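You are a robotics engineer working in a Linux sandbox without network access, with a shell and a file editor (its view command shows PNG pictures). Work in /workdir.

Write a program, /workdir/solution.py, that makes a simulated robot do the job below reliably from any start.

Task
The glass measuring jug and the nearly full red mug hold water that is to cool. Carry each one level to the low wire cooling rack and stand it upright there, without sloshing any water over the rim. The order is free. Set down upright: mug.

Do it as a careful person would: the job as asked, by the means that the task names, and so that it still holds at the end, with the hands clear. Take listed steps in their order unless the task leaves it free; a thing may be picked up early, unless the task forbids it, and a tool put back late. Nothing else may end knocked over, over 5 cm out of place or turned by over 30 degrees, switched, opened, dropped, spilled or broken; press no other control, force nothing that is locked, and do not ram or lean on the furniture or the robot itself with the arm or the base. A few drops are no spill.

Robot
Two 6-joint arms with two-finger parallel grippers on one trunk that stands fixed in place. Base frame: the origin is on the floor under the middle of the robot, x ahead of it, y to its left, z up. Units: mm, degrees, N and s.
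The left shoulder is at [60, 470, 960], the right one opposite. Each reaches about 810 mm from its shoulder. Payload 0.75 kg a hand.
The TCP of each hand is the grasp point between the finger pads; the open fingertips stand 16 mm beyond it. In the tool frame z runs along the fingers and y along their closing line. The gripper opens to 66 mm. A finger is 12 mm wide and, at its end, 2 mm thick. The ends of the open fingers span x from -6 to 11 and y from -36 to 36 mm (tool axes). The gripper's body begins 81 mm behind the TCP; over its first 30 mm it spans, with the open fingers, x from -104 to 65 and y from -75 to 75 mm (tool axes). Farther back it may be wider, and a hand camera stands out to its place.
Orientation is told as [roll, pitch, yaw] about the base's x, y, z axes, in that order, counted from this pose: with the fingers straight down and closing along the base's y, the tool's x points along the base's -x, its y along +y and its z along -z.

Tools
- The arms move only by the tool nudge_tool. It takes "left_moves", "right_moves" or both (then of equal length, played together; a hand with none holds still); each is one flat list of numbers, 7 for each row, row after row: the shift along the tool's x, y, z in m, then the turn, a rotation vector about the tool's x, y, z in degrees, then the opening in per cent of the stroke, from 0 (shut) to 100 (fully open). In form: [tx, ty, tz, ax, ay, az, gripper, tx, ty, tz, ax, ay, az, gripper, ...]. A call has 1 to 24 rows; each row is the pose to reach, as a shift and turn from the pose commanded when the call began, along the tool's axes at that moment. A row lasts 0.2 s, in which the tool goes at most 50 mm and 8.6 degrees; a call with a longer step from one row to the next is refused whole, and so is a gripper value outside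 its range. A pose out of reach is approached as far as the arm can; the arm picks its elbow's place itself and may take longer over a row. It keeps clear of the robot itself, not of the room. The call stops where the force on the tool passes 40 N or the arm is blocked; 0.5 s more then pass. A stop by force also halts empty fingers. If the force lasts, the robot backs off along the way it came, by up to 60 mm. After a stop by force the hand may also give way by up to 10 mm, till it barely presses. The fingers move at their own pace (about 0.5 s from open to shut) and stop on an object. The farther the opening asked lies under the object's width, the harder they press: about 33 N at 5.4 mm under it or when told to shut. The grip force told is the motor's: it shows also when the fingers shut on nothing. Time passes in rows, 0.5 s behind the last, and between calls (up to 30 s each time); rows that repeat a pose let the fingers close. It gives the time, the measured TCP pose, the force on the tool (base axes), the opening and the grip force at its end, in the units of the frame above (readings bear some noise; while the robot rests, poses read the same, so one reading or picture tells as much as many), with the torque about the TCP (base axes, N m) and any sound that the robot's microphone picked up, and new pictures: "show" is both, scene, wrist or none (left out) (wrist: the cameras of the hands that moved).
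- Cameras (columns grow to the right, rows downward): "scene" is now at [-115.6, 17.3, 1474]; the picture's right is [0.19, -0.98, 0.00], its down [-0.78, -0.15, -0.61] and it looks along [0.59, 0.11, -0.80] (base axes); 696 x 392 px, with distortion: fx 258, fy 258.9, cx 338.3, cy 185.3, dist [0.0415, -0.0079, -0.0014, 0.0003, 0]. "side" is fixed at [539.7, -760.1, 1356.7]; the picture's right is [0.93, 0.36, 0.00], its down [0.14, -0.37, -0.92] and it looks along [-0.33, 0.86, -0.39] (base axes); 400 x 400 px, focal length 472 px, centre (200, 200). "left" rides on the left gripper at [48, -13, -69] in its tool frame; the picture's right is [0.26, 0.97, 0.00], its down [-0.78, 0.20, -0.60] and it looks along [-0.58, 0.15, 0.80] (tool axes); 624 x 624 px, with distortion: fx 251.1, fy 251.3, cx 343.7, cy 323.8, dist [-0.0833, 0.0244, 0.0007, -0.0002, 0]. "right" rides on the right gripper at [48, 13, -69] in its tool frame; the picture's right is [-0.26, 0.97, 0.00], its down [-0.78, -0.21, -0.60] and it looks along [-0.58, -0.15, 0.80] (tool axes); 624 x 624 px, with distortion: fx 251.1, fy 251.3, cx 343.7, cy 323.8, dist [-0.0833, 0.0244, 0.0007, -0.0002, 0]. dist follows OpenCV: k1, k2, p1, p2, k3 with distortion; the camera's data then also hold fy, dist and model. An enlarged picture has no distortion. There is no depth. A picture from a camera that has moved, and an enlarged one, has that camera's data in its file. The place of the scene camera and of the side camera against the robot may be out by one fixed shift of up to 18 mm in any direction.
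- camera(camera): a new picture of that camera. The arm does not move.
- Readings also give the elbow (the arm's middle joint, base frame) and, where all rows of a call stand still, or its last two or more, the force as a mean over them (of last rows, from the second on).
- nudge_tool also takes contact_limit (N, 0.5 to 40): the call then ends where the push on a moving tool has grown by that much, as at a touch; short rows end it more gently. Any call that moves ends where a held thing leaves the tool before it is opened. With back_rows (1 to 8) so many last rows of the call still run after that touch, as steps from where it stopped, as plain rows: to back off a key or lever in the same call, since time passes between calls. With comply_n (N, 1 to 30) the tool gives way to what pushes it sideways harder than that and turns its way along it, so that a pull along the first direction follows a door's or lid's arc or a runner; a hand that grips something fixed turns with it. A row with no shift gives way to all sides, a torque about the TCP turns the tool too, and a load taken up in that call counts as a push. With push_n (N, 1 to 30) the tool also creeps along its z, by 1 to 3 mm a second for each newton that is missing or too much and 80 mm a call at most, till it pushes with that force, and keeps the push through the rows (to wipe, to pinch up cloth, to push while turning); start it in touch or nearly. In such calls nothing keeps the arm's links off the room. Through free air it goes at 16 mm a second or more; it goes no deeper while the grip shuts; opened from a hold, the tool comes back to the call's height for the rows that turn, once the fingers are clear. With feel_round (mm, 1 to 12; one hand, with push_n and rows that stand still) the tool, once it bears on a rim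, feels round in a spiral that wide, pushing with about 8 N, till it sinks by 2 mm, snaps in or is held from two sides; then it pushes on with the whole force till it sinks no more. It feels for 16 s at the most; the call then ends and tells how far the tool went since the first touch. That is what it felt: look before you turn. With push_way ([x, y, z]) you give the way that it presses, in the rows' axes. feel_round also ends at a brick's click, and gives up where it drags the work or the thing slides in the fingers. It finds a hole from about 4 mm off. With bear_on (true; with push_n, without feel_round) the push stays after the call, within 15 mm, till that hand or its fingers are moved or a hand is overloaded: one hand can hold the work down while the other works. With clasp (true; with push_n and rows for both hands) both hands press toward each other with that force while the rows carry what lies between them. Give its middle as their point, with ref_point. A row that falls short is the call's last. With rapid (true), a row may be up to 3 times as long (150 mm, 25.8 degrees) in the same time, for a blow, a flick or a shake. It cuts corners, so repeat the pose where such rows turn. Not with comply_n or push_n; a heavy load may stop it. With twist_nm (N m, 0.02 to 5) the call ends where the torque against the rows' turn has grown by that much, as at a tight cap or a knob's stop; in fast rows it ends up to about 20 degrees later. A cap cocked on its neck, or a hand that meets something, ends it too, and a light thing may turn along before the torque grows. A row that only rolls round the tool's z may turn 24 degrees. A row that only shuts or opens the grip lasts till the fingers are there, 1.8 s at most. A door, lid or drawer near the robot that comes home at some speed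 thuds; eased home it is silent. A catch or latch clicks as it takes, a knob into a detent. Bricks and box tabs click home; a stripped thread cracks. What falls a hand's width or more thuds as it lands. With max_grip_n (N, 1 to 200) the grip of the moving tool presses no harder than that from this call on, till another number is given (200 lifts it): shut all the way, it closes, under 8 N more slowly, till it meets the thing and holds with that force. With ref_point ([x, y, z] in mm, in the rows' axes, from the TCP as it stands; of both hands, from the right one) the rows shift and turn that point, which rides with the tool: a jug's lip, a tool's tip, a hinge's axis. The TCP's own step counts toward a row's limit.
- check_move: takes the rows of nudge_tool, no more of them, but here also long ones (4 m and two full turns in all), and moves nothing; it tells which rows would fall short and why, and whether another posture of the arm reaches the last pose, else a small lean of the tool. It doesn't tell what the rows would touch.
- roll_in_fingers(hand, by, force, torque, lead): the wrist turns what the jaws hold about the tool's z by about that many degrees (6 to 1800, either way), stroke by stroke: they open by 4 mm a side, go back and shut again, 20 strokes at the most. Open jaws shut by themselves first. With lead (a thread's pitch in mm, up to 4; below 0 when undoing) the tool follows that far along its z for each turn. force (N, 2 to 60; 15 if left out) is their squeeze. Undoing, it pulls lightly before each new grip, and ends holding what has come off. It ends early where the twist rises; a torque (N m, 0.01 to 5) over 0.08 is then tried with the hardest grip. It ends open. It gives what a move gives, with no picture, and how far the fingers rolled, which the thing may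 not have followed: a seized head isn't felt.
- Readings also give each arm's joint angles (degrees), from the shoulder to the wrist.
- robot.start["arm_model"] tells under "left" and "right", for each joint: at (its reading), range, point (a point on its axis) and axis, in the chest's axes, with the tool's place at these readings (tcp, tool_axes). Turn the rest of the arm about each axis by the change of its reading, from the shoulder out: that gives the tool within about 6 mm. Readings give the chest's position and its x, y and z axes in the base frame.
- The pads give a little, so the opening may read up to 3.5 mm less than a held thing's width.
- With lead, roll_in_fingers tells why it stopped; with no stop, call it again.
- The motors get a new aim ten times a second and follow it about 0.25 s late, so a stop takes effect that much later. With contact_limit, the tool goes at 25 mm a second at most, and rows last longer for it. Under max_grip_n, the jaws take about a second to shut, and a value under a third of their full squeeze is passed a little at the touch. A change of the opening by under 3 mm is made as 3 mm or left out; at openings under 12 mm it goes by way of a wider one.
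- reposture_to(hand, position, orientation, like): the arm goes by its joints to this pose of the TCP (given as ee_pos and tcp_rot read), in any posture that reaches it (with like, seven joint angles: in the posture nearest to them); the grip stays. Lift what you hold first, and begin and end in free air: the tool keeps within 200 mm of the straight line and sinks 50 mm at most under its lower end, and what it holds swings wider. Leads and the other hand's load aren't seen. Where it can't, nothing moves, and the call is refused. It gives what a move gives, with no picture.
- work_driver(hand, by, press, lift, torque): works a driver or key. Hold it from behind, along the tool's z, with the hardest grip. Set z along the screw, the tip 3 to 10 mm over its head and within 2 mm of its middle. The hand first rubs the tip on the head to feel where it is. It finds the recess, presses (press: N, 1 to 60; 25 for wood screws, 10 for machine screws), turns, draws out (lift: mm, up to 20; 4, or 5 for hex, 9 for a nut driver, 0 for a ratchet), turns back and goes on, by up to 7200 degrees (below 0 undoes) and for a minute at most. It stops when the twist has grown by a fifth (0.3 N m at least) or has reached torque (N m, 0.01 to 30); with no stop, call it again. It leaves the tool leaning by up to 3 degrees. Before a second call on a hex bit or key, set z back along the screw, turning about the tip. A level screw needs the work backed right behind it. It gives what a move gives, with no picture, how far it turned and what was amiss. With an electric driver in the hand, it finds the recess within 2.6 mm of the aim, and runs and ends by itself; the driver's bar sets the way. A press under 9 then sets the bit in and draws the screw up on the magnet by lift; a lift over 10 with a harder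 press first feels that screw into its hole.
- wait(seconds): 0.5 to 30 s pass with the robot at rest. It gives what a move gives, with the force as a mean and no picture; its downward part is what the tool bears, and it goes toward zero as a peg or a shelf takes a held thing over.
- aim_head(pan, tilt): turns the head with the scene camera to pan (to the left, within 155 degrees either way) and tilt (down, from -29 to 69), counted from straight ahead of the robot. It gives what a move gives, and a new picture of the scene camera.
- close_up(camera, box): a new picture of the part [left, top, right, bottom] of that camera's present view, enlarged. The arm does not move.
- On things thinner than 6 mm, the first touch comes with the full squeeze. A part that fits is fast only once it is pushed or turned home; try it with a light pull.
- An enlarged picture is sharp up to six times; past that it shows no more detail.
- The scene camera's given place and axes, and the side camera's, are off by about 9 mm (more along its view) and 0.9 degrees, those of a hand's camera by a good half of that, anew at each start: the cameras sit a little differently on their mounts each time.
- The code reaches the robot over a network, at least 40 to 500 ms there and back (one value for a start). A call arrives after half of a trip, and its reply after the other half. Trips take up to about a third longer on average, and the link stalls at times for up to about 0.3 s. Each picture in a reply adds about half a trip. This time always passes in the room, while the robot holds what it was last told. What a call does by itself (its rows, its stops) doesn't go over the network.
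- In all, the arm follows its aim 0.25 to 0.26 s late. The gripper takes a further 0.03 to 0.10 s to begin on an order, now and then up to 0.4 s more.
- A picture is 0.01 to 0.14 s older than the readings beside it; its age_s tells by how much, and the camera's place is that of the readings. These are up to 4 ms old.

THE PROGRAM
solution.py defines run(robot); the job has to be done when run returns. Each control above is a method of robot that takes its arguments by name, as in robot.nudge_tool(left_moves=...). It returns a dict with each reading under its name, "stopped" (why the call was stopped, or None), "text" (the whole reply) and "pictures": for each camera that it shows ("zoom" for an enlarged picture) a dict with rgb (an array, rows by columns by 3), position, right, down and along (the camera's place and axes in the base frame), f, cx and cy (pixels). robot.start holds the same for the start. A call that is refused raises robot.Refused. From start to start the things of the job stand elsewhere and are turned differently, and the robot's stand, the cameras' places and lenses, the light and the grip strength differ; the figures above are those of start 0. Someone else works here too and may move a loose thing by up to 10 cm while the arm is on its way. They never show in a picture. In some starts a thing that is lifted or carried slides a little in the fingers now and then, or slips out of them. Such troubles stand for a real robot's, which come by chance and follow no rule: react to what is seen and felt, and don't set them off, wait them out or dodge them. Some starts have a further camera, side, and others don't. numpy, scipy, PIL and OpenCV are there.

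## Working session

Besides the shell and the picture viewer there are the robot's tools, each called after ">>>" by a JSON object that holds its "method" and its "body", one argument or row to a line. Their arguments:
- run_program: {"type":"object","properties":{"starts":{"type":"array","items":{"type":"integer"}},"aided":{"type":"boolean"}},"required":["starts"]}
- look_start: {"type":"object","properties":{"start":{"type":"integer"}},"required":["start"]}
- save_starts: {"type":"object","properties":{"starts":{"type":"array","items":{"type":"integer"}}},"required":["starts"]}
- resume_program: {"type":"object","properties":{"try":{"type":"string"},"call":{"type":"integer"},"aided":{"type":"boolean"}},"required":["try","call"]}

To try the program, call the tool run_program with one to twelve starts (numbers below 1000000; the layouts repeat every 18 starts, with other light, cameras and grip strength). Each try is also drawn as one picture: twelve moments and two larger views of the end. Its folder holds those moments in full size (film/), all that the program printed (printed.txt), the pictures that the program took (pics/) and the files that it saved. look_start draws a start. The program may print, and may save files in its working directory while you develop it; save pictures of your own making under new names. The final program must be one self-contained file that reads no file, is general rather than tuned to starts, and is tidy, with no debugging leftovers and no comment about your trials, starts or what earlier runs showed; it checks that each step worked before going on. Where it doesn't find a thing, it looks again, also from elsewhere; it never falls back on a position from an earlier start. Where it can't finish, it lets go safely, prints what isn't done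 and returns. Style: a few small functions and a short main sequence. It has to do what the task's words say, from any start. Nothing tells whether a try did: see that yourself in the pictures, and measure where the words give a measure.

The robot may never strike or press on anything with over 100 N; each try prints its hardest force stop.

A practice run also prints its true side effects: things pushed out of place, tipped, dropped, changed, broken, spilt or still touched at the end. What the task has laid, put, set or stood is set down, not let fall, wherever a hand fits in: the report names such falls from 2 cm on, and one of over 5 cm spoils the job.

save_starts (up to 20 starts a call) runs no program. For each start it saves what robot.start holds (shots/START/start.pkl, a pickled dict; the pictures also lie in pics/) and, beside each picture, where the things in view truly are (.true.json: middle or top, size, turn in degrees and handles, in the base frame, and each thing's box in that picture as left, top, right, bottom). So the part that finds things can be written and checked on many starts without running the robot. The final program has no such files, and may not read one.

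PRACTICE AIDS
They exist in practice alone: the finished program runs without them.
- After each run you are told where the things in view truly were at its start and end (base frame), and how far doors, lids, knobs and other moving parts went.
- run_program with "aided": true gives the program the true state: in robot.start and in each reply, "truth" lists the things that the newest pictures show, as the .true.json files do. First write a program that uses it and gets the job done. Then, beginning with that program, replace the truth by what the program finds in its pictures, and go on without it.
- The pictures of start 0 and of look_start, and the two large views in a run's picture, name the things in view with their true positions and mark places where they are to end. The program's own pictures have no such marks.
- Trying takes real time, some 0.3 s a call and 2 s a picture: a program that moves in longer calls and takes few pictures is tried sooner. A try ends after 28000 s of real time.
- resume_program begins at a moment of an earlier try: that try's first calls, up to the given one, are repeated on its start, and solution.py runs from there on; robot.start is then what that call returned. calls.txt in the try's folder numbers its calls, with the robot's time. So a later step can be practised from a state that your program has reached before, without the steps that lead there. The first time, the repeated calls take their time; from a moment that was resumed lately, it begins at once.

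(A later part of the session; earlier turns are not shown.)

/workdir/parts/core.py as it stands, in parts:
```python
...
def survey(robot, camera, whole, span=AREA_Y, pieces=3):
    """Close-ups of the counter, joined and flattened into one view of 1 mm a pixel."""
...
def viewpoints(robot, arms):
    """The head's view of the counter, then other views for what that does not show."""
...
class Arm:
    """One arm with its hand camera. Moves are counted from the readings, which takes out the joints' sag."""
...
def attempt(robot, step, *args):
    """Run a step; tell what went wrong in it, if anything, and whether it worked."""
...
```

View /workdir/my/a.png

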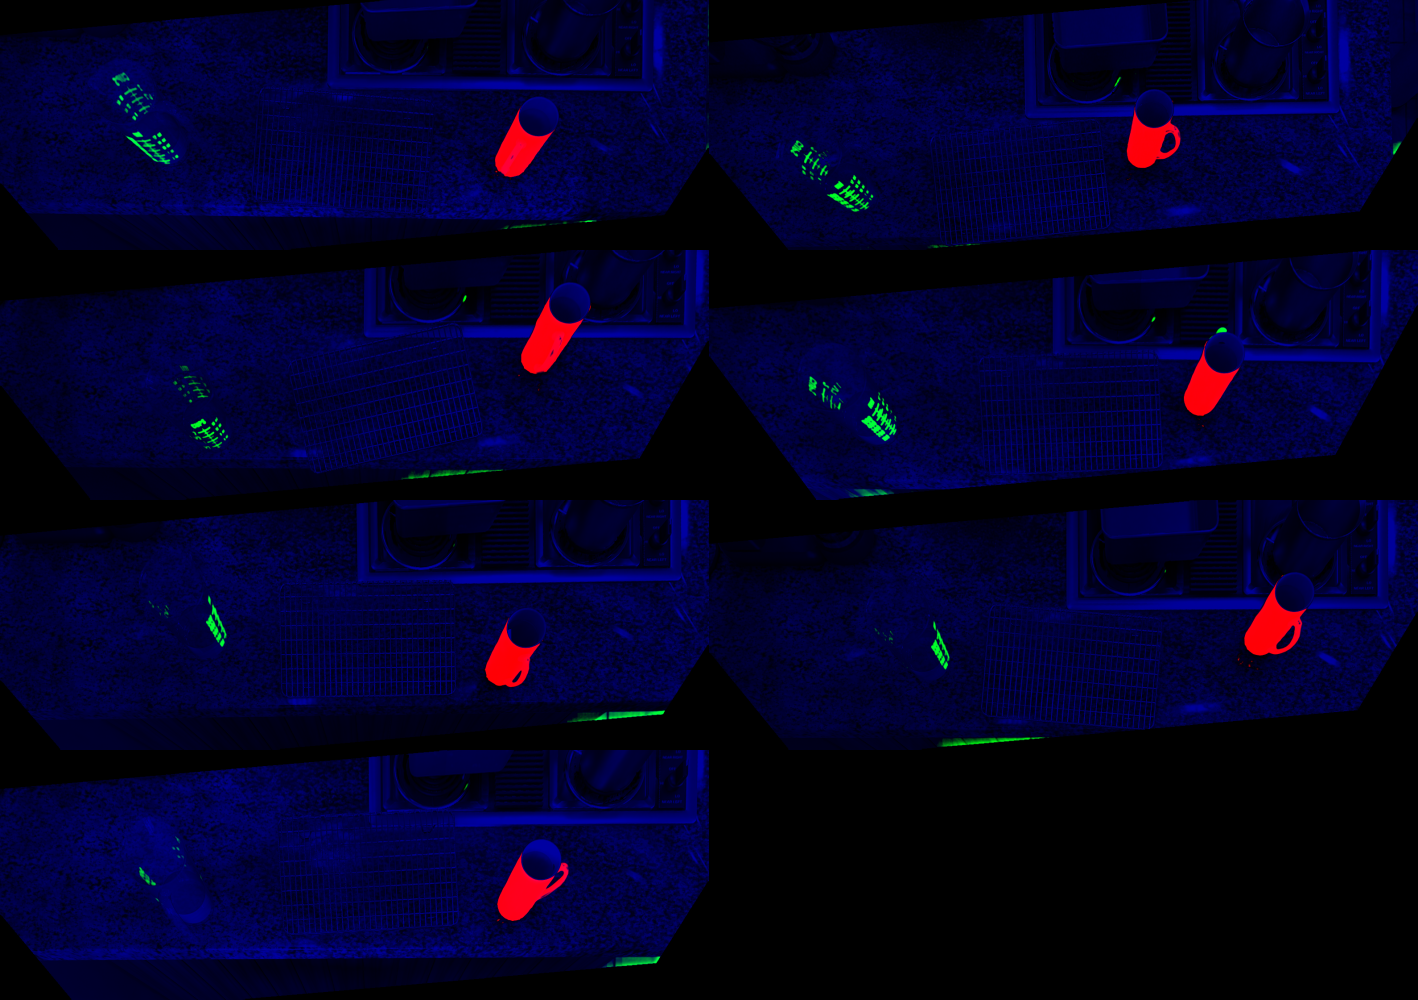

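```bash
cd /workdir && ls && cat parts/core.py
```

```text
ana.py
fing.py
lib0.py
lib1.py
mont.py
my
off.py
parts
pics
ring.py
runs
shots
solution.py
start0
t_survey.py
unw.py
unw2.py
"""Carry the glass measuring jug and the red mug level to the cooling rack and stand them on it.

Each vessel is pinched by its wall, from above and clear of the water. Units are mm and degrees.
A pose is [x, y, z, yaw, roll, lean]; a vessel's "foot" is the middle of its underside.
"""
from typing import NamedTuple

import cv2
import numpy as np
from scipy.spatial.transform import Rotation

COUNTER = 910.0
AREA_X, AREA_Y = (200, 760), (-750, 840)    # the part of the counter that is searched
RACK_HEIGHT = 18.0
RACK_HALF = np.array([200.0, 130.0])
RACK_SAFE = np.array([110.0, 50.0])         # half size of the part well inside the rack's feet
WIRE_PITCH = 13.3
CLEARANCE = 12.0                            # under a carried vessel
WRIST_TO_TCP = 200.0
EASY_STRETCH = 550.0                        # shoulder to wrist, with the elbow still well bent
UP = np.array([0.0, 0.0, 1.0])
FINGERS_DOWN = np.diag([-1.0, 1.0, -1.0])
# A fingertip's outline as the hand camera sees it, in tool axes, y counted from its pad.
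FINGER_OUTLINE = np.array([[-12.3, 2.6, -20], [-1, 0, 16], [8.8, 0, 16], [8.8, 1.8, 16], [14.6, 11.3, -10]])


class Trouble(Exception):
    """A step did not work out."""


# ---------------------------------------------------------------- geometry

def turn(yaw):
    return Rotation.from_euler("z", yaw, degrees=True).as_matrix()


def way(yaw):
    angle = np.radians(yaw)
    return np.stack([np.cos(angle), np.sin(angle), 0 * angle], -1)


def bearing(vector):
    return np.degrees(np.arctan2(vector[1], vector[0]))


def wrap(angle):
    return (angle + 180) % 360 - 180


def axes(pose):
    return Rotation.from_euler("ZXY", pose[3:], degrees=True).as_matrix() @ FINGERS_DOWN


def raised(pose, by):
    return pose + [0, 0, by, 0, 0, 0]


def wall_patch(radius, slope, first, last, low, high):
    """Points on a round wall between two angles and two heights."""
    angle, height = np.mgrid[first:last:1.0, low:high:1.0].reshape(2, -1, 1)
    return way(angle[:, 0]) * (radius + slope * height) + UP * height


# ---------------------------------------------------------------- the things

class Vessel(NamedTuple):
    name: str
    height: float
    foot_radius: float
    circle_radius: float    # the circle that shows best from above: the mug's rim, the jug's water line
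    circle_height: float
    channel: int            # the colour that is weaker against red outside that circle
    wall_radius: float      # where the fingers pinch
    wall_slant: float       # the wall's taper plus what the pads give under the load
    depth: float            # of the fingertips under the rim


JUG = Vessel("jug", 111, 47, 47.8, 35.3, 2, 57.5, 11, 38)
MUG = Vessel("mug", 95, 39, 37.5, 94.0, 1, 37.0, 3, 17)


def painted_points(vessel):
    """The jug's orange scales or the mug's red glaze, with the handle on the x axis."""
    if vessel is JUG:
        lines = [(73, 147, h) for h in (23, 37, 50, 62, 74)] + [(283, 347, h) for h in (25, 42, 57, 71)]
        lines += [(102, 117, 87), (296, 322, 88)]
        return np.concatenate([wall_patch(46.6, 0.138, a, b, h - 4, h + 4) for a, b, h in lines])
    radius, angle, y = np.mgrid[26:35:1.0, -1.7:1.7:0.03, -6:7:1.0].reshape(3, -1)
    handle = np.c_[43 + radius * np.cos(angle), y, 53 + radius * np.sin(angle)]
    return np.concatenate([wall_patch(38.5, 0, 0, 360, 4, 95), handle])


class Spot(NamedTuple):
    """Where a thing stands and how it is turned."""
    foot: np.ndarray
    yaw: float


def outside_rack(rack, point):
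    """The distance of a point from the rack's edge, negative over the rack."""
    beyond = np.abs((point - rack.foot) @ turn(rack.yaw))[:2] - RACK_HALF
    return np.linalg.norm(np.maximum(beyond, 0)) + min(beyond.max(), 0)


def stands_on_rack(vessel, spots):
    rack, spot = spots.get("rack"), spots.get(vessel.name)
    return bool(rack and spot) and outside_rack(rack, spot.foot) < -vessel.foot_radius - 8


# ---------------------------------------------------------------- pictures

def sample(image, pixels):
    flat = np.float32(pixels).reshape(-1, pixels.shape[-2], 2)
    return cv2.remap(image, flat, None, cv2.INTER_LINEAR).reshape(pixels.shape[:-1] + image.shape[2:])


def blur(image, sigma):
    return cv2.GaussianBlur(np.float32(image), (0, 0), sigma)


class View:
    """A picture with the camera that took it."""

    def __init__(self, pic):
        self.rgb = pic["rgb"]
        self.place = np.array(pic["position"], float)
        self.axes = np.column_stack([pic["right"], pic["down"], pic["along"]])
        self.lens = np.array([[pic["f"], 0, pic["cx"]], [0, pic.get("fy", pic["f"]), pic["cy"]], [0, 0, 1.0]])
        self.dist = np.array(pic.get("dist", np.zeros(5)), float)

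    def project(self, points):
        seen = (points - self.place) @ self.axes
        x, y = np.moveaxis(seen[..., :2] / np.maximum(seen[..., 2:], 1), -1, 0)
        k1, k2, p1, p2, k3 = self.dist
        r2 = np.minimum(x * x + y * y, 3)
        gain = 1 + r2 * (k1 + r2 * (k2 + r2 * k3)) + 2 * (p1 * y + p2 * x)
        return np.stack([x * gain + p2 * r2, y * gain + p1 * r2], -1) @ self.lens[:2, :2] + self.lens[:2, 2]

    def on_level(self, pixels, z):
        flat = cv2.undistortPoints(np.float64(pixels).reshape(-1, 1, 2), self.lens, self.dist)[:, 0]
        rays = np.c_[flat, np.ones(len(flat))] @ self.axes.T
        return self.place + rays * (z - self.place[2]) / rays[:, 2:]

    def light(self, channel):
        return np.log(np.float32(self.rgb[..., channel]) + 8)

    def redness(self, channel):
        return self.light(0) - self.light(channel)


# ---------------------------------------------------------------- finding things from afar

def survey(robot, camera, whole, span=AREA_Y, pieces=3):
    """Close-ups of the counter, joined and flattened into one view of 1 mm a pixel."""
    x, y = np.mgrid[AREA_X[1]:AREA_X[0]:-1.0, span[1]:span[0]:-1.0]
    top, strips = COUNTER + RACK_HEIGHT, []
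    for ground in np.array_split(np.dstack([x, y, np.full_like(x, top)]), pieces, axis=1):
        pixels = np.clip(whole.project(ground[::10, ::10]).reshape(-1, 2), 0, whole.rgb.shape[1::-1])
        close = whole
        if np.ptp(pixels, axis=0).min() > 30:
            box = [int(edge) for edge in (*pixels.min(0), *pixels.max(0))]
            close = View(robot.close_up(camera=camera, box=box)["pictures"]["zoom"])
        strips.append(sample(close.rgb, close.project(ground)))
    return View({"rgb": np.hstack(strips), "position": whole.place, "right": [0, -1, 0], "down": [-1, 0, 0],
                 "along": -UP, "f": whole.place[2] - top, "cx": span[1] - whole.place[1],
                 "cy": AREA_X[1] - whole.place[0]})


def find_rack(flat):
    """The rack is the rectangle that is filled by evenly spaced parallel wires."""
    fine = np.clip(flat.light(2) - blur(flat.light(2), 5), -0.4, 0.4)
    size = 2048
    fy, fx = np.meshgrid(np.fft.fftfreq(size), np.fft.rfftfreq(size), indexing="ij")
    band = np.abs(np.hypot(fx, fy) * WIRE_PITCH - 1) < 0.07
    peak = np.abs(np.fft.rfft2(fine, (size, size)))[band].argmax()
    fx, fy = fx[band][peak], fy[band][peak]
    row, column = np.indices(fine.shape)
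    phase = 2 * np.pi * (fx * column + fy * row)
    wires = np.hypot(blur(fine * np.cos(phase), 14), blur(fine * np.sin(phase), 14))
    wires = np.clip(2.5 * wires / np.sort(wires, axis=None)[-40000] - 0.5, 0, 1)
    shape = np.zeros((481, 481), np.float32)
    corners = cv2.boxPoints(((240, 240), tuple(2 * RACK_HALF), bearing((fx, fy))))
    cv2.fillConvexPoly(shape, np.int32(corners.round()), 1)
    filled = cv2.filter2D(wires, -1, shape / shape.sum(), borderType=cv2.BORDER_CONSTANT)
    _, share, _, middle = cv2.minMaxLoc(filled)
    foot = flat.on_level(middle, COUNTER + RACK_HEIGHT)[0] - UP * RACK_HEIGHT
    return Spot(foot, bearing((fy, fx))), share


def paint_mask(flat, vessel):
    """Where the picture has the mug's solid red or the jug's thin orange strokes."""
    red = blur(flat.redness(1), 1)
    solid = cv2.morphologyEx(np.uint8((red > 0.8) & (flat.redness(2) < 1.5 * red)), cv2.MORPH_OPEN, np.ones((25, 25)))
    near_mug = cv2.dilate(solid, np.ones((121, 121)))
    if vessel is MUG:
        return np.clip(5 * (red - 0.5), 0, 1) * near_mug
    strokes = cv2.morphologyEx(blur(np.float32(flat.rgb) @ [1, -1.6, 0.6], 1), cv2.MORPH_TOPHAT, np.ones((25, 25)))
    return np.clip(5 * (strokes / blur(flat.rgb[..., 0] + 8.0, 10) - 0.2), 0, 1) * (1 - near_mug)


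def paint_picture(flat, vessel, spot, corner):
    """How the vessel's paint would look, in a square that begins at the given pixel."""
    picture = np.zeros((260, 260), np.float32)
    column, row = np.int32(flat.project(spot.foot + painted_points(vessel) @ turn(spot.yaw).T) - corner).T
    picture[row.clip(0, 259), column.clip(0, 259)] = 1
    picture = cv2.dilate(picture, np.ones((2, 2)))
    if vessel is MUG:
        mouth = flat.project(spot.foot + circle_of(vessel)) - corner
        cv2.fillConvexPoly(picture, np.int32(mouth.round()), 0)
    return blur(picture, 2)


def find_vessel(flat, vessel, rack):
    """Match the upright vessel's paint, in every turn, where the most of it is seen."""
    paint = np.pad(blur(paint_mask(flat, vessel), 2), 180)
    column, row = cv2.minMaxLoc(blur(paint, 30)[180:-180, 180:-180])[3]
    window = paint[row:row + 360, column:column + 360]
    middle = flat.on_level((column, row), COUNTER + 50)[0]
    floor = COUNTER + (RACK_HEIGHT if rack and outside_rack(rack, middle) < 0 else 0)
    foot = flat.on_level((column, row), floor + 50)[0] - UP * 50
    matches = []
    for yaw in range(0, 360, 6):
        expected = paint_picture(flat, vessel, Spot(foot, yaw), (column - 130, row - 130))
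        _, likeness, _, shift = cv2.minMaxLoc(cv2.matchTemplate(window, expected, cv2.TM_CCOEFF_NORMED))
        matches.append((likeness, yaw, shift))
    likeness, yaw, shift = max(matches)
    return Spot(flat.on_level(np.add((column, row), shift) - 50, floor + 50)[0] - UP * 50, yaw), likeness


def viewpoints(robot, arms):
    """The head's view of the counter, then other views for what that does not show."""
    for pan in (2, 22, -18):
        yield "scene", View(robot.aim_head(pan=pan, tilt=46)["pictures"]["scene"])
    for arm in arms:
        arm.move(np.array([260, 0.55 * arm.shoulder[1], 1230, 0, 0, 0]))
        yield arm.side, arm.look()
        arm.park()


def find_things(robot, arms):
    """The spots of the rack and the vessels by name; what is not found from any view is left out."""
    spots = {}
    for camera, whole in viewpoints(robot, arms):
        flat = survey(robot, camera, whole)
        rack, share = find_rack(flat)
        if share > 0.6:
            spots.setdefault("rack", rack)
        for vessel, enough in ((JUG, 0.5), (MUG, 0.85)):
            spot, likeness = find_vessel(flat, vessel, spots.get("rack"))
            if likeness > enough:
                spots.setdefault(vessel.name, spot)
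        if len(spots) == 3:
            break
    return spots


# ---------------------------------------------------------------- measuring with the hand camera

def best_on_grid(score, middle, half, step):
    ticks = [np.arange(-h, h + 1e-6, step) for h, _ in np.broadcast(half, middle)]
    grid = middle + np.stack(np.meshgrid(*ticks), -1).reshape(-1, len(middle))
    scores = np.concatenate([score(grid[i:i + 1000]) for i in range(0, len(grid), 1000)])
    return grid[scores.argmax()], scores.max()


def fit_outline(view, image, outlines, shift, reach):
    """Shift outlines in space till the image rises across them; gives the shift and the contrast (0 to 1)."""
    for half, step, width in ((reach, 2, 2.5), (3, 0.6, 1.5), (0.8, 0.2, 1)):
        smooth = blur(image, 0.7 * width)

        def contrast(shifts):
            line = view.project(outlines + shifts[:, None, None])
            across = np.gradient(line, axis=-2)[..., ::-1] * [-1, 1]
            across *= width / (np.linalg.norm(across, axis=-1, keepdims=True) + 1e-9)
            return np.tanh(sample(smooth, line + across) - sample(smooth, line - across)).mean((1, 2))

        shift, score = best_on_grid(contrast, shift, half, step)
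    return shift, score


def circle_of(vessel):
    return way(np.arange(0, 360, 4.0)) * vessel.circle_radius + UP * vessel.circle_height


def find_foot(view, vessel, near, reach):
    """The vessel's foot from its circle in a view from above, or None if it is not within reach of that place."""
    foot, contrast = fit_outline(view, 6 * view.redness(vessel.channel), circle_of(vessel)[None], near, reach)
    return foot if contrast > 0.27 else None


def find_up(first, second):
    """The true vertical in the second view, from how the counter's grain shifts between two views."""
    sift = cv2.SIFT_create(contrastThreshold=0.02)
    (marks_a, looks_a), (marks_b, looks_b) = (sift.detectAndCompute(v.rgb, None) for v in (first, second))
    pairs = [m for m, rival in cv2.BFMatcher().knnMatch(looks_a, looks_b, k=2) if m.distance < 0.8 * rival.distance]
    a = first.on_level([marks_a[m.queryIdx].pt for m in pairs], COUNTER)
    b = second.on_level([marks_b[m.trainIdx].pt for m in pairs], COUNTER)
    grain = (np.linalg.norm(a - b, axis=1) < 25) & (np.linalg.norm((b - second.place)[:, :2], axis=1) < 300)
    if grain.sum() < 60:
        raise Trouble("the hand camera sees too little of the counter")
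    a, b = a[grain] - first.place, b[grain] - second.place
    plane, _ = cv2.findHomography(b[:, :2] / b[:, 2:], a[:, :2] / a[:, 2:], cv2.RANSAC, 0.002)
    return max((n.ravel() for n in cv2.decomposeHomographyMat(plane, np.eye(3))[3]), key=lambda n: n[2])


# ---------------------------------------------------------------- the arms

class Arm:
    """One arm with its hand camera. Moves are counted from the readings, which takes out the joints' sag."""

    def __init__(self, robot, side):
        self.robot, self.side, self.reply = robot, side, robot.start
        self.shoulder = np.add(robot.start["chest position"], robot.start["arm_model"][side]["point"][1])
        self.skew = np.eye(3)       # the true tool axes against those that are read
        self.mount = np.zeros(3)    # the camera's true place against the one that is told
        self.aim, self.opening = np.zeros(6), 100
        self.aim = self.pose()

    def read(self, what):
        return np.array(self.reply[f"{self.side}_{what}"])

    def pose(self, true=True):
        tool = Rotation.from_euler("xyz", self.read("tcp_rot"), degrees=True).as_matrix() @ FINGERS_DOWN
        tool = tool @ self.skew if true else tool
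        angles = Rotation.from_matrix(tool @ FINGERS_DOWN).as_euler("ZXY", degrees=True)
        return np.r_[self.read("ee_pos"), self.aim[3:] + wrap(angles - self.aim[3:])]

    def stretch(self, pose):
        return np.linalg.norm(pose[:3] - WRIST_TO_TCP * axes(pose) @ self.skew[2] - self.shoulder)

    def holds(self):
        return self.opening == 0 and self.read("finger_gap") > 1.5

    def play(self, aims, openings):
        for i in range(0, len(aims), 24):
            to_tool = axes(self.aim).T
            rows = [[*to_tool @ (aim - self.aim)[:3] / 1000,
                     *Rotation.from_matrix(to_tool @ axes(aim)).as_rotvec(degrees=True), opening]
                    for aim, opening in zip(aims[i:i + 24], openings[i:i + 24])]
            self.reply = self.robot.nudge_tool(**{f"{self.side}_moves": np.ravel(rows).tolist()})
            self.aim, self.opening = aims[i + len(rows) - 1], rows[-1][-1]
            if self.reply["stopped"] or "out of reach" in self.reply["text"]:
                self.aim = self.pose(true=False)
                raise Trouble(self.reply["stopped"] or f"the {self.side} hand fell short")

    def move(self, goal, speed=120):
        """Go straight to a pose, easing in and out."""
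        change = goal - self.pose()
        seconds = max(np.linalg.norm(change[:3]), 4.5 * np.linalg.norm(change[3:])) / speed
        ease = (1 - np.cos(np.linspace(0, np.pi, int(seconds / 0.2) + 3)[1:])) / 2
        self.play(self.aim + np.outer(ease, change), [self.opening] * len(ease))

    def settle(self, goal, within, speed=25):
        for _ in range(5):
            if np.abs(goal - self.pose()).max() > within:
                self.move(goal, speed)

    def fingers(self, *openings):
        self.play([self.aim] * len(openings), openings)

    def park(self):
        """Go up, then aside, out of the head's view of the counter."""
        if self.pose()[2] < COUNTER + 180:
            rising = self.pose()
            rising[:3] -= 30 * way(bearing(rising[:3] - self.shoulder))
            self.move(raised(rising, COUNTER + 200 - rising[2]))
        self.opening = 100
        self.settle(np.array([300, 1.15 * self.shoulder[1], COUNTER + 290, 0, 0, 0]), 25, 120)

    def look(self):
        self.mount = self.mount
        view = View(self.robot.camera(camera=self.side)["pictures"][self.side])
        pose, told = self.pose(), axes(self.pose(true=False))
        view.place = pose[:3] + axes(pose) @ (told.T @ (view.place - pose[:3]) + self.mount)
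        view.axes = axes(pose) @ told.T @ view.axes
        return view

    def calibrate(self, views):
        """Find the camera's true place from the fingertips in these views, and the true tilt from the last two."""
        pose, tool = self.pose(), axes(self.pose())
        edge = np.concatenate([np.linspace(a, b, n, endpoint=False) for a, b, n in
                               zip(FINGER_OUTLINE, FINGER_OUTLINE[1:], (24, 8, 2, 24))])
        edge[:, 1] += self.read("finger_gap") / 2
        tips = pose[:3] + np.array([edge * [1, -1, 1], edge[::-1]]) @ tool.T
        brightness = 3 * np.mean([view.light(0) for view in views], axis=0)
        shift, contrast = fit_outline(views[-1], brightness, tips, np.zeros(3), 22)
        tilt = Rotation.align_vectors([UP], [find_up(*views[-2:])])[0]
        if contrast < 0.4 or tilt.magnitude() > np.radians(15):
            raise Trouble(f"the {self.side} hand camera could not be calibrated")
        self.mount = self.mount - tool.T @ shift
        self.skew = self.skew @ tool.T @ tilt.as_matrix() @ tool


# ---------------------------------------------------------------- planning

class Grip(NamedTuple):
    vessel: Vessel
    side: int       # 1 if the vessel lies toward the tool's +y, else -1
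    lean: float

    def pose(self, foot, yaw):
        """The hand's pose when it pinches the wall of the vessel standing at that foot."""
        height = self.vessel.height - self.vessel.depth + 16 * np.cos(np.radians(self.lean - 4))
        tcp = foot + turn(yaw) @ [3, -self.side * self.vessel.wall_radius, height]
        return np.r_[tcp, yaw, self.side * self.vessel.wall_slant, self.lean]

    def yaws(self, arm, foot):
        """The hand's yaws that take the wall on the shoulder's side, with the camera over the vessel."""
        return bearing(foot - arm.shoulder) - self.side * np.arange(80, 161, 5)

    def easiest_yaw(self, arm, foot):
        return min(self.yaws(arm, foot), key=lambda yaw: arm.stretch(self.pose(foot, yaw)))


def choose_goal(arm, rack, other):
    """The safe place on the rack nearest to the shoulder that leaves room for the other vessel's handle."""
    def cost(foot):
        crowding = max(0, 200 - np.linalg.norm((foot - other.foot)[:2])) if other else 0
        return np.linalg.norm(foot - arm.shoulder) + 10 * crowding

    steps = np.linspace(-1, 1, 11)
    return min((rack.foot + turn(rack.yaw) @ [*RACK_SAFE * (a, b), RACK_HEIGHT] for a in steps for b in steps), key=cost)


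def choose_grip(arm, vessel, spot, goal):
    """A grip and its yaw: away from handle and spout, and leaning no more than the reach demands."""
    options = []
    for grip in (Grip(vessel, side, lean) for side in (1, -1) for lean in range(8, 41, 4)):
        last_yaw = grip.easiest_yaw(arm, goal)
        last_stretch = arm.stretch(raised(grip.pose(goal, last_yaw), 30))
        for yaw in grip.yaws(arm, spot.foot):
            stretch = max(last_stretch, arm.stretch(raised(grip.pose(spot.foot, yaw), 40)))
            toward_handle = abs(wrap(2 * (yaw - spot.yaw))) / 2
            cost = 5 * max(0, stretch - EASY_STRETCH) + 2 * max(0, toward_handle - 20) + grip.lean
            options.append((cost + 0.05 * abs(yaw - last_yaw), yaw, grip))
    _, yaw, grip = min(options)
    return grip, yaw


# ---------------------------------------------------------------- the steps

def sight(arm, view, vessel, near, reach):
    foot = find_foot(view, vessel, near, reach)
    if foot is None:
        raise Trouble(f"the {vessel.name} is not where it was seen")
    return foot


def hover(arm, grip, foot, yaw):
    """Look down on the vessel from two heights, which also calibrates the hand; gives the vessel's foot."""
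    views = [arm.look()]
    for back, height in ((40, 135), (15, 55)):
        arm.move(np.r_[foot + turn(yaw) @ [back, -10 * grip.side, grip.vessel.height + height], yaw, 0, 25])
        views.append(arm.look())
        foot = sight(arm, views[-1], grip.vessel, foot, (70, 70, 16) if len(views) == 2 else 24)
    arm.calibrate(views)
    return sight(arm, arm.look(), grip.vessel, foot, 36)


def pinch(arm, grip, foot, yaw):
    """Come down astride the wall by sight and close gently; gives the vessel's foot."""
    for height in (grip.vessel.depth + 20, grip.vessel.depth - 6):
        arm.settle(raised(grip.pose(foot, yaw), height), 6, 50)
        foot = sight(arm, arm.look(), grip.vessel, foot, 12)
    arm.settle(grip.pose(foot, yaw), 1.2)
    if np.abs(arm.pose() - grip.pose(foot, yaw)).max() > 5:
        raise Trouble(f"the fingers did not get astride the {grip.vessel.name}'s wall")
    arm.fingers(45, 40, 35, 30, 25, 20, 15, 10, 0, 0)
    if not 2 < arm.read("finger_gap") < 9:
        raise Trouble(f"the fingers did not close on the {grip.vessel.name}'s wall")
    held = find_foot(arm.look(), grip.vessel, foot, 8)
    return foot if held is None else held


def track_rack(robot, head, rack):
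    """The rack's spot, renewed if it is seen to have been moved."""
    middle = round(rack.foot[1])
    seen, share = find_rack(survey(robot, "scene", head, (middle - 340, middle + 340), 1))
    return seen if share > 0.6 and np.linalg.norm(seen.foot - rack.foot) > 20 else rack


def carry(arm, head, grip, foot, yaw, rack, other):
    """Lift the vessel and bring it level over the rack in short, smooth legs, watching it and the rack."""
    vessel = grip.vessel
    counter = foot[2] - (RACK_HEIGHT if outside_rack(rack, foot) < 0 else 0)
    seat = arm.pose() - grip.pose(foot, yaw)
    slid = 0.0
    for _ in range(30):
        goal = choose_goal(arm, rack, other)
        left = np.linalg.norm((goal - foot)[:2])
        if left < 1:
            return
        share = 1 / np.ceil(left / 50)
        ahead = foot + share * (goal - foot)
        near_rack = min(outside_rack(rack, foot), outside_rack(rack, ahead)) < vessel.foot_radius + 30
        foot[2] = ahead[2] = counter + near_rack * RACK_HEIGHT + CLEARANCE + slid
        if arm.pose()[2] < (grip.pose(foot, yaw) + seat)[2] - 4:
            arm.settle(grip.pose(foot, yaw) + seat, 3, 20)
        foot, yaw = ahead, yaw + share * (grip.easiest_yaw(arm, goal) - yaw)
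        arm.move(grip.pose(foot, yaw) + seat, 35)
        if not arm.holds():
            raise Trouble(f"the {vessel.name} left the fingers")
        expected = foot + (arm.pose() - grip.pose(foot, yaw) - seat)[:3]
        held = find_foot(arm.look(), vessel, expected - UP * slid, 12)
        slid = slid if held is None else max(0.0, expected[2] - held[2])
        rack = track_rack(arm.robot, head, rack)
    raise Trouble(f"the {vessel.name} did not get to the rack")


def set_down(arm):
    """Lower in small steps till the vessel bears on what is under it and the hand no longer follows."""
    pose = arm.pose()
    heights = [pose[2]] * 3
    for _ in range(30):
        arm.move(raised(pose, heights[-1] - 3 - pose[2]), 10)
        heights.append(arm.pose()[2])
        stalled = heights[-3] - heights[-1] < 1.5
        if stalled and (heights[0] - heights[-1] > 4 or heights[-1] - arm.aim[2] > 14):
            return


def let_go(arm, vessel):
    """Stand down what the hand holds, open slowly and draw the fingers straight up out of it."""
    if arm.holds():
        set_down(arm)
        arm.fingers(15, 20, 25, 30, 40, 50)
    clear = COUNTER + RACK_HEIGHT + vessel.height + 32
    if arm.pose()[2] < clear:
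        arm.settle(raised(arm.pose(), clear - arm.pose()[2]), 6, 40)


def transfer(robot, arm, vessel, spots):
    spot, rack = spots[vessel.name], spots["rack"]
    other = spots.get((MUG if vessel is JUG else JUG).name)
    head = View(robot.camera(camera="scene")["pictures"]["scene"])
    grip, yaw = choose_grip(arm, vessel, spot, choose_goal(arm, rack, other))
    foot = pinch(arm, grip, hover(arm, grip, spot.foot, yaw), yaw)
    carry(arm, head, grip, foot, yaw, rack, other)


def attempt(robot, step, *args):
    """Run a step; tell what went wrong in it, if anything, and whether it worked."""
    try:
        step(*args)
        return True
    except (Trouble, robot.Refused) as trouble:
        print(f"{step.__name__}: {trouble}")
        return False


def run(robot):
    arms = [Arm(robot, "left"), Arm(robot, "right")]
    for _ in range(6):
        for arm in arms:
            attempt(robot, arm.park)
        spots = find_things(robot, arms)
        waiting = [vessel for vessel in (JUG, MUG) if not stands_on_rack(vessel, spots)]
        vessel = next((vessel for vessel in waiting if vessel.name in spots), None)
        if vessel is None or "rack" not in spots:
            break
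        arm = min(arms, key=lambda arm: np.linalg.norm(spots[vessel.name].foot - arm.shoulder))
        attempt(robot, transfer, robot, arm, vessel, spots)
        attempt(robot, let_go, arm, vessel)
    for vessel in waiting:
        print(f"Not done: the {vessel.name} is not seen standing on the rack.")
```

```bash
cd /workdir && cat parts/devlog.py && cat off.py && cat t_survey.py && cat mont.py && ls runs runs/* | head -100
```

```text
import pickle, sys, traceback
np.set_printoptions(precision=1, suppress=True, linewidth=220)
LOG = []
OUT = open('notes.txt', 'w')
def note(*a):
    print(*a, file=OUT, flush=True)
class Spy:
    def __init__(s, robot):
        s._r, s.start, s.Refused = robot, robot.start, robot.Refused
        s.truth = {}; s.see(robot.start)
    def see(s, r):
        for t in r.get('truth', []):
            if 'centre' in t: s.truth[t['name'].split()[-1]] = t
    def __getattr__(s, name):
        def call(**kw):
            r = getattr(s._r, name)(**kw)
            s.see(r)
            st = [f.name for f in traceback.extract_stack() if f.filename.endswith('solution.py') and f.name not in ('run', '_run', 'call', 'play')]
            LOG.append((name, st, kw, r))
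            if name == 'nudge_tool':
                sd = 'left' if 'left_moves' in kw else 'right'
                t = s.truth.get('jug' if sd == 'left' else 'mug')
                note(f"#{len(LOG)} {r['time']:.0f}s", sd[0], '>'.join(st[-3:]), np.array(r[sd+'_ee_pos']), f"|F| {np.linalg.norm(r[sd+'_contact_force']):.0f} Fz {r[sd+'_contact_force'][2]:.0f} gap", r[sd+'_finger_gap'], r['stopped'] or '', *((np.array(t['centre']), t['yaw'], 'tilt', t['tilt']) if t else ()))
            return r
        return call
_run = run
def run(robot):
    try:
        _run(Spy(robot))
    finally:
        out = []
        for n, st, kw, r in LOG:
            r = dict(r); r['pictures'] = {c: {k: v for k, v in p.items() if k != 'rgb'} for c, p in r.get('pictures', {}).items()}
            out.append((n, st, kw, r))
        pickle.dump(out, open('log.pkl', 'wb'))
import sys, json, glob, pickle, time, os
sys.path.insert(0,'parts')
from mont import mont
import numpy as np, cv2
np.set_printoptions(precision=1, suppress=True, linewidth=200)
def pic(f):
    p=json.load(open(f[:-4]+'.json')); p['rgb']=cv2.imread(f)[...,::-1].copy(); return p
def show(ims,cols,h=None,f='my/a.png'):
    cv2.imwrite(f,mont([i[...,::-1] if i.ndim==3 else i for i in ims],cols,h))
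def thing(r, name):
    for t in r.get('truth', r.get('things',[])):
        if name in t['name'] and 'centre' in t: return t
def truth0(s,name): return thing(json.load(open(f'shots/{s%18}/pics/000_scene.true.json')),name)
from off import *
from core import *
import core
def flat_from(files):
    V=[View(pic(f)) for f in files]
    x, y = np.mgrid[AREA_X[1]:AREA_X[0]:-1.0, AREA_Y[1]:AREA_Y[0]:-1.0]; g=np.dstack([x,y,x*0+928])
    o=np.zeros(x.shape+(3,),np.uint8)
    for v in V:
        a=sample(v.rgb,v.project(g)); m=cv2.erode((a.max(2)>0).astype(np.uint8),np.ones((5,5)))>0; o[m]=a[m]
    w=V[0]
    return View({"rgb": o, "position": w.place, "right": [0, -1, 0], "down": [-1, 0, 0],"along": -UP, "f": w.place[2] - 928, "cx": AREA_Y[1] - w.place[1],"cy": AREA_X[1] - w.place[0]})
if __name__=='__main__':
  ims=[]
  for s,d in [(0,'runs/004_start0')]+[(s,f'runs/005_start{s}') for s in range(1,7)]:
    flat=flat_from(sorted(glob.glob(d+'/pics/*zoom.png'))[:3])
    t0=time.time(); rack,sh=find_rack(flat); t=truth0(s,'rack')
    o=[s,'rack',(rack.foot-t['centre'])[:2],round(wrap(2*(rack.yaw-t['yaw']))/2,1),round(sh,2)]
    for v,off in ((JUG,20),(MUG,-19)):
        sp,l=find_vessel(flat,v,rack); t=truth0(s,v.name)
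        o+=[v.name,(sp.foot-t['centre']-off*way(t['yaw']))[:2],wrap(sp.yaw-t['yaw']),round(l,2)]
    print(*o,round(time.time()-t0,1))
    fine = np.clip(flat.light(2) - blur(flat.light(2), 5), -0.4, 0.4); F=np.abs(np.fft.rfft2(fine,(4096,4096))); fy, fx = np.meshgrid(np.fft.fftfreq(4096), np.fft.rfftfreq(4096), indexing="ij"); f=np.hypot(fx,fy); b=(f>1/17)&(f<1/10); print('  pitch',1/f[b][F[b].argmax()], F[b].max()/np.median(F[b]))
    ims.append(np.uint8(255*np.dstack([paint_mask(flat,MUG),paint_mask(flat,JUG),flat.rgb[...,1]/400])))
  show(ims,2,250)
import sys, cv2, numpy as np
def mont(ims, cols, h=None):
    if h: ims=[cv2.resize(i,(int(i.shape[1]*h/i.shape[0]),h),interpolation=cv2.INTER_AREA) for i in ims]
    H=max(i.shape[0] for i in ims); W=max(i.shape[1] for i in ims)
    rows=(len(ims)+cols-1)//cols
    m=np.zeros((H*rows,W*cols,3),np.uint8)
    for k,i in enumerate(ims):
        if i.ndim==2: i=np.dstack([i]*3)
        m[k//cols*H:k//cols*H+i.shape[0],k%cols*W:k%cols*W+i.shape[1]]=i
    return m
if __name__=='__main__':
    out,cols,h=sys.argv[1],int(sys.argv[2]),int(sys.argv[3])
    cv2.imwrite(out,mont([cv2.imread(f) for f in sys.argv[4:]],cols,h))
runs:
002_start0
003_start0
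004_start0
005_start1
005_start2
005_start3
005_start4
005_start5
005_start6
006_start3
007_start3

runs/002_start0:
calls.txt
film
film.png
pics
printed.txt
solution.py

runs/003_start0:
calls.txt
film
film.png
pics
printed.txt
solution.py

runs/004_start0:
calls.txt
film
film.png
pics
printed.txt
solution.py

runs/005_start1:
calls.txt
film
film.png
log.pkl
pics
printed.txt
solution.py

runs/005_start2:
calls.txt
film
film.png
pics
printed.txt
solution.py

runs/005_start3:
calls.txt
film
film.png
log.pkl
pics
printed.txt
solution.py

runs/005_start4:
calls.txt
film
film.png
log.pkl
pics
printed.txt
solution.py

runs/005_start5:
calls.txt
film
film.png
log.pkl
pics
printed.txt
solution.py

runs/005_start6:
calls.txt
film
film.png
pics
printed.txt
solution.py

runs/006_start3:
calls.txt
film
film.png
log.pkl
notes.txt
pics
printed.txt
solution.py

runs/007_start3:
```

```bash
cd /workdir && python3 mont.py my/a.png 3 392 shots/{0,1,2,3,4,5,6,7,8}/pics/000_scene.png && cat runs/007_start3/printed.txt | tail -30 && nproc
```

```text
2
```

View /workdir/my/a.png

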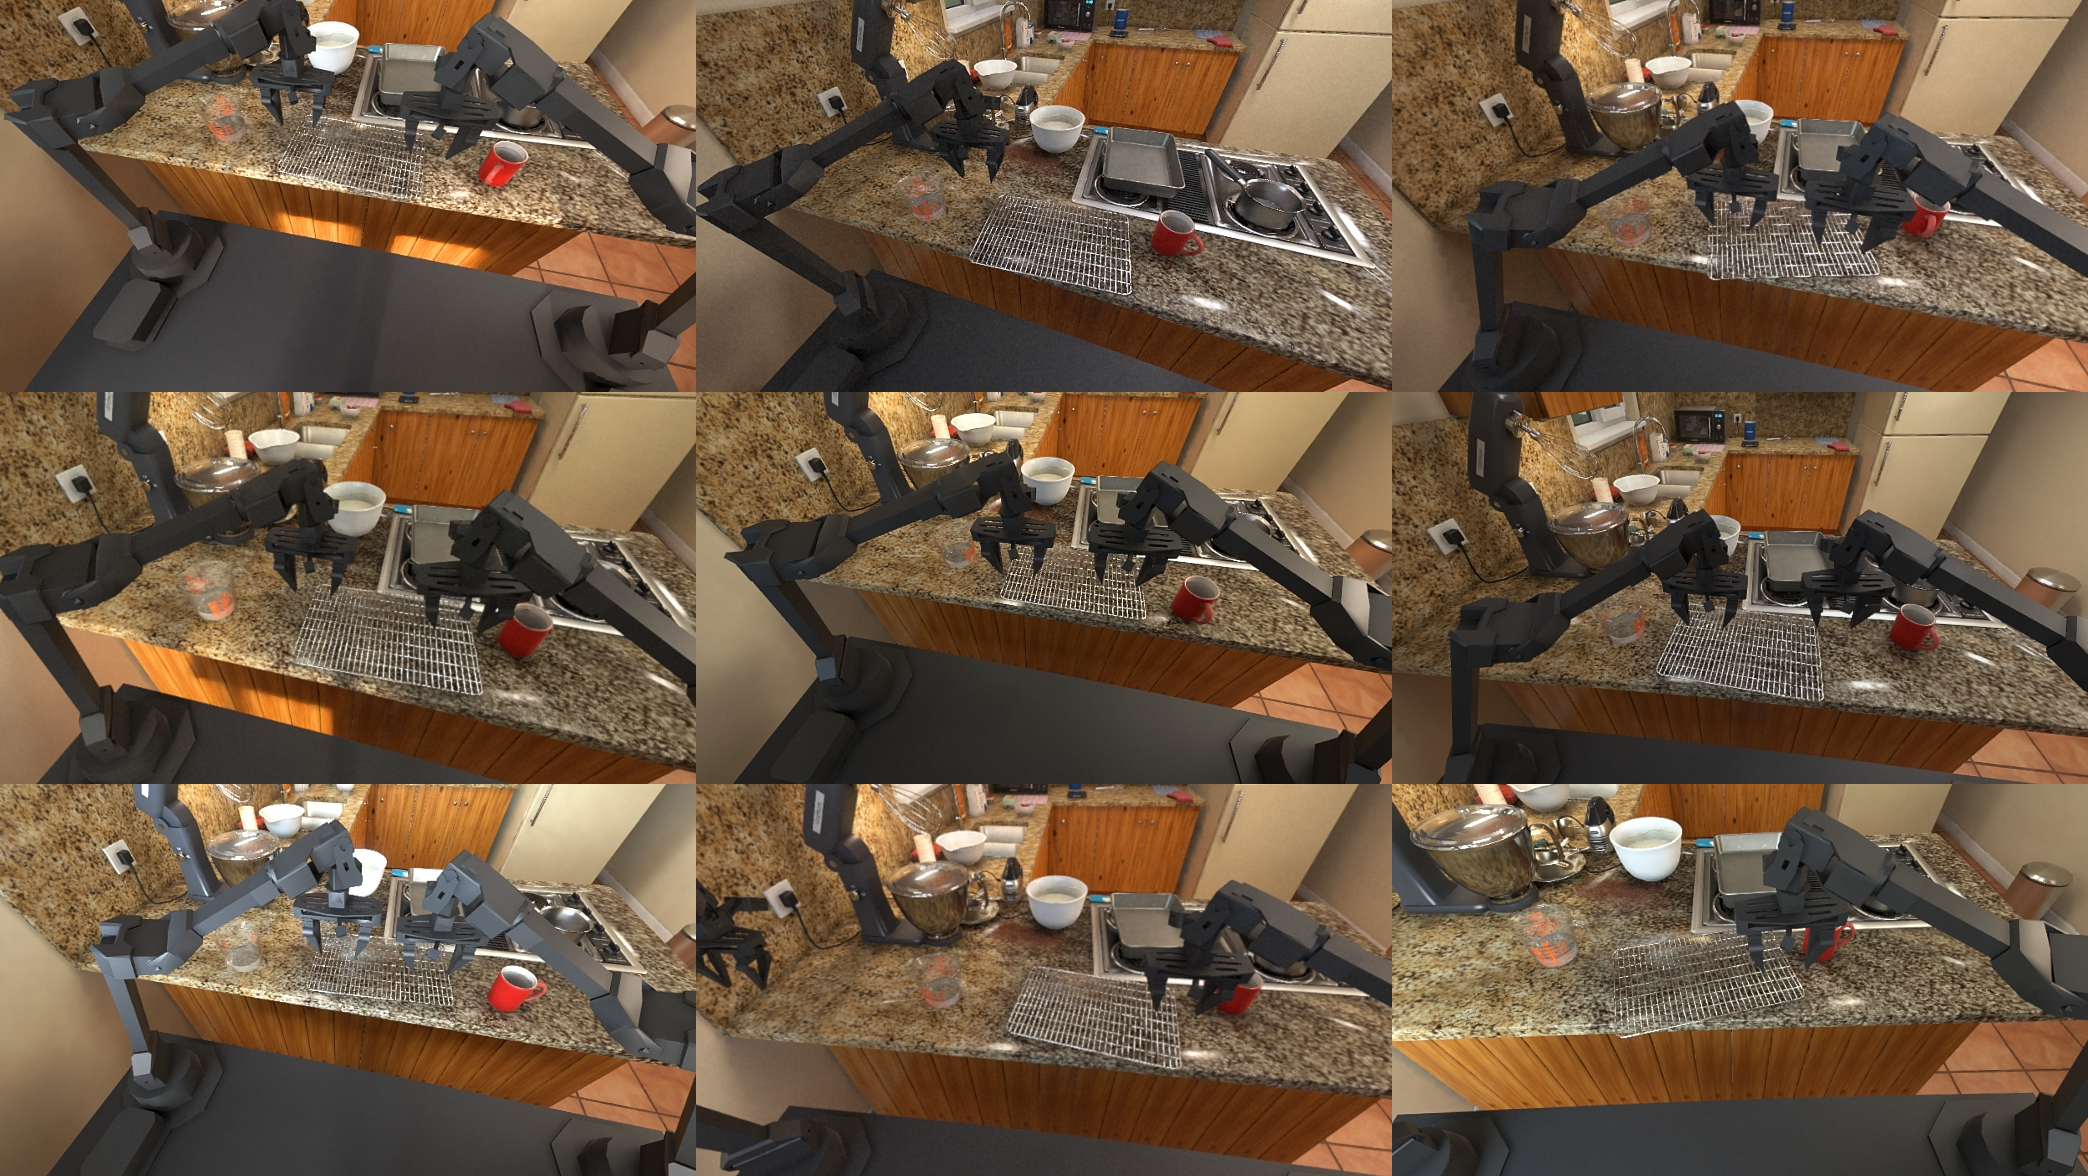

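```bash
cd /workdir && sed -i 's/WIRE_PITCH = 13.3/WIRE_PITCH = 12.4/; /self.mount = self.mount$/d' parts/core.py && cat > parts/exp_survey.py <<'EOF'


def run(robot):
    import pickle
    arms = [Arm(robot, "left"), Arm(robot, "right")]
    for arm in arms:
        attempt(robot, arm.park)
    out = []
    for camera, whole in viewpoints(robot, arms):
        flat = survey(robot, camera, whole)
        out.append((camera, flat.__dict__, dict(robot.truth)))
    pickle.dump(out, open('flats.pkl', 'wb'))
EOF
cat parts/core.py parts/exp_survey.py parts/devlog.py > solution.py
```

```text
(no output)
```

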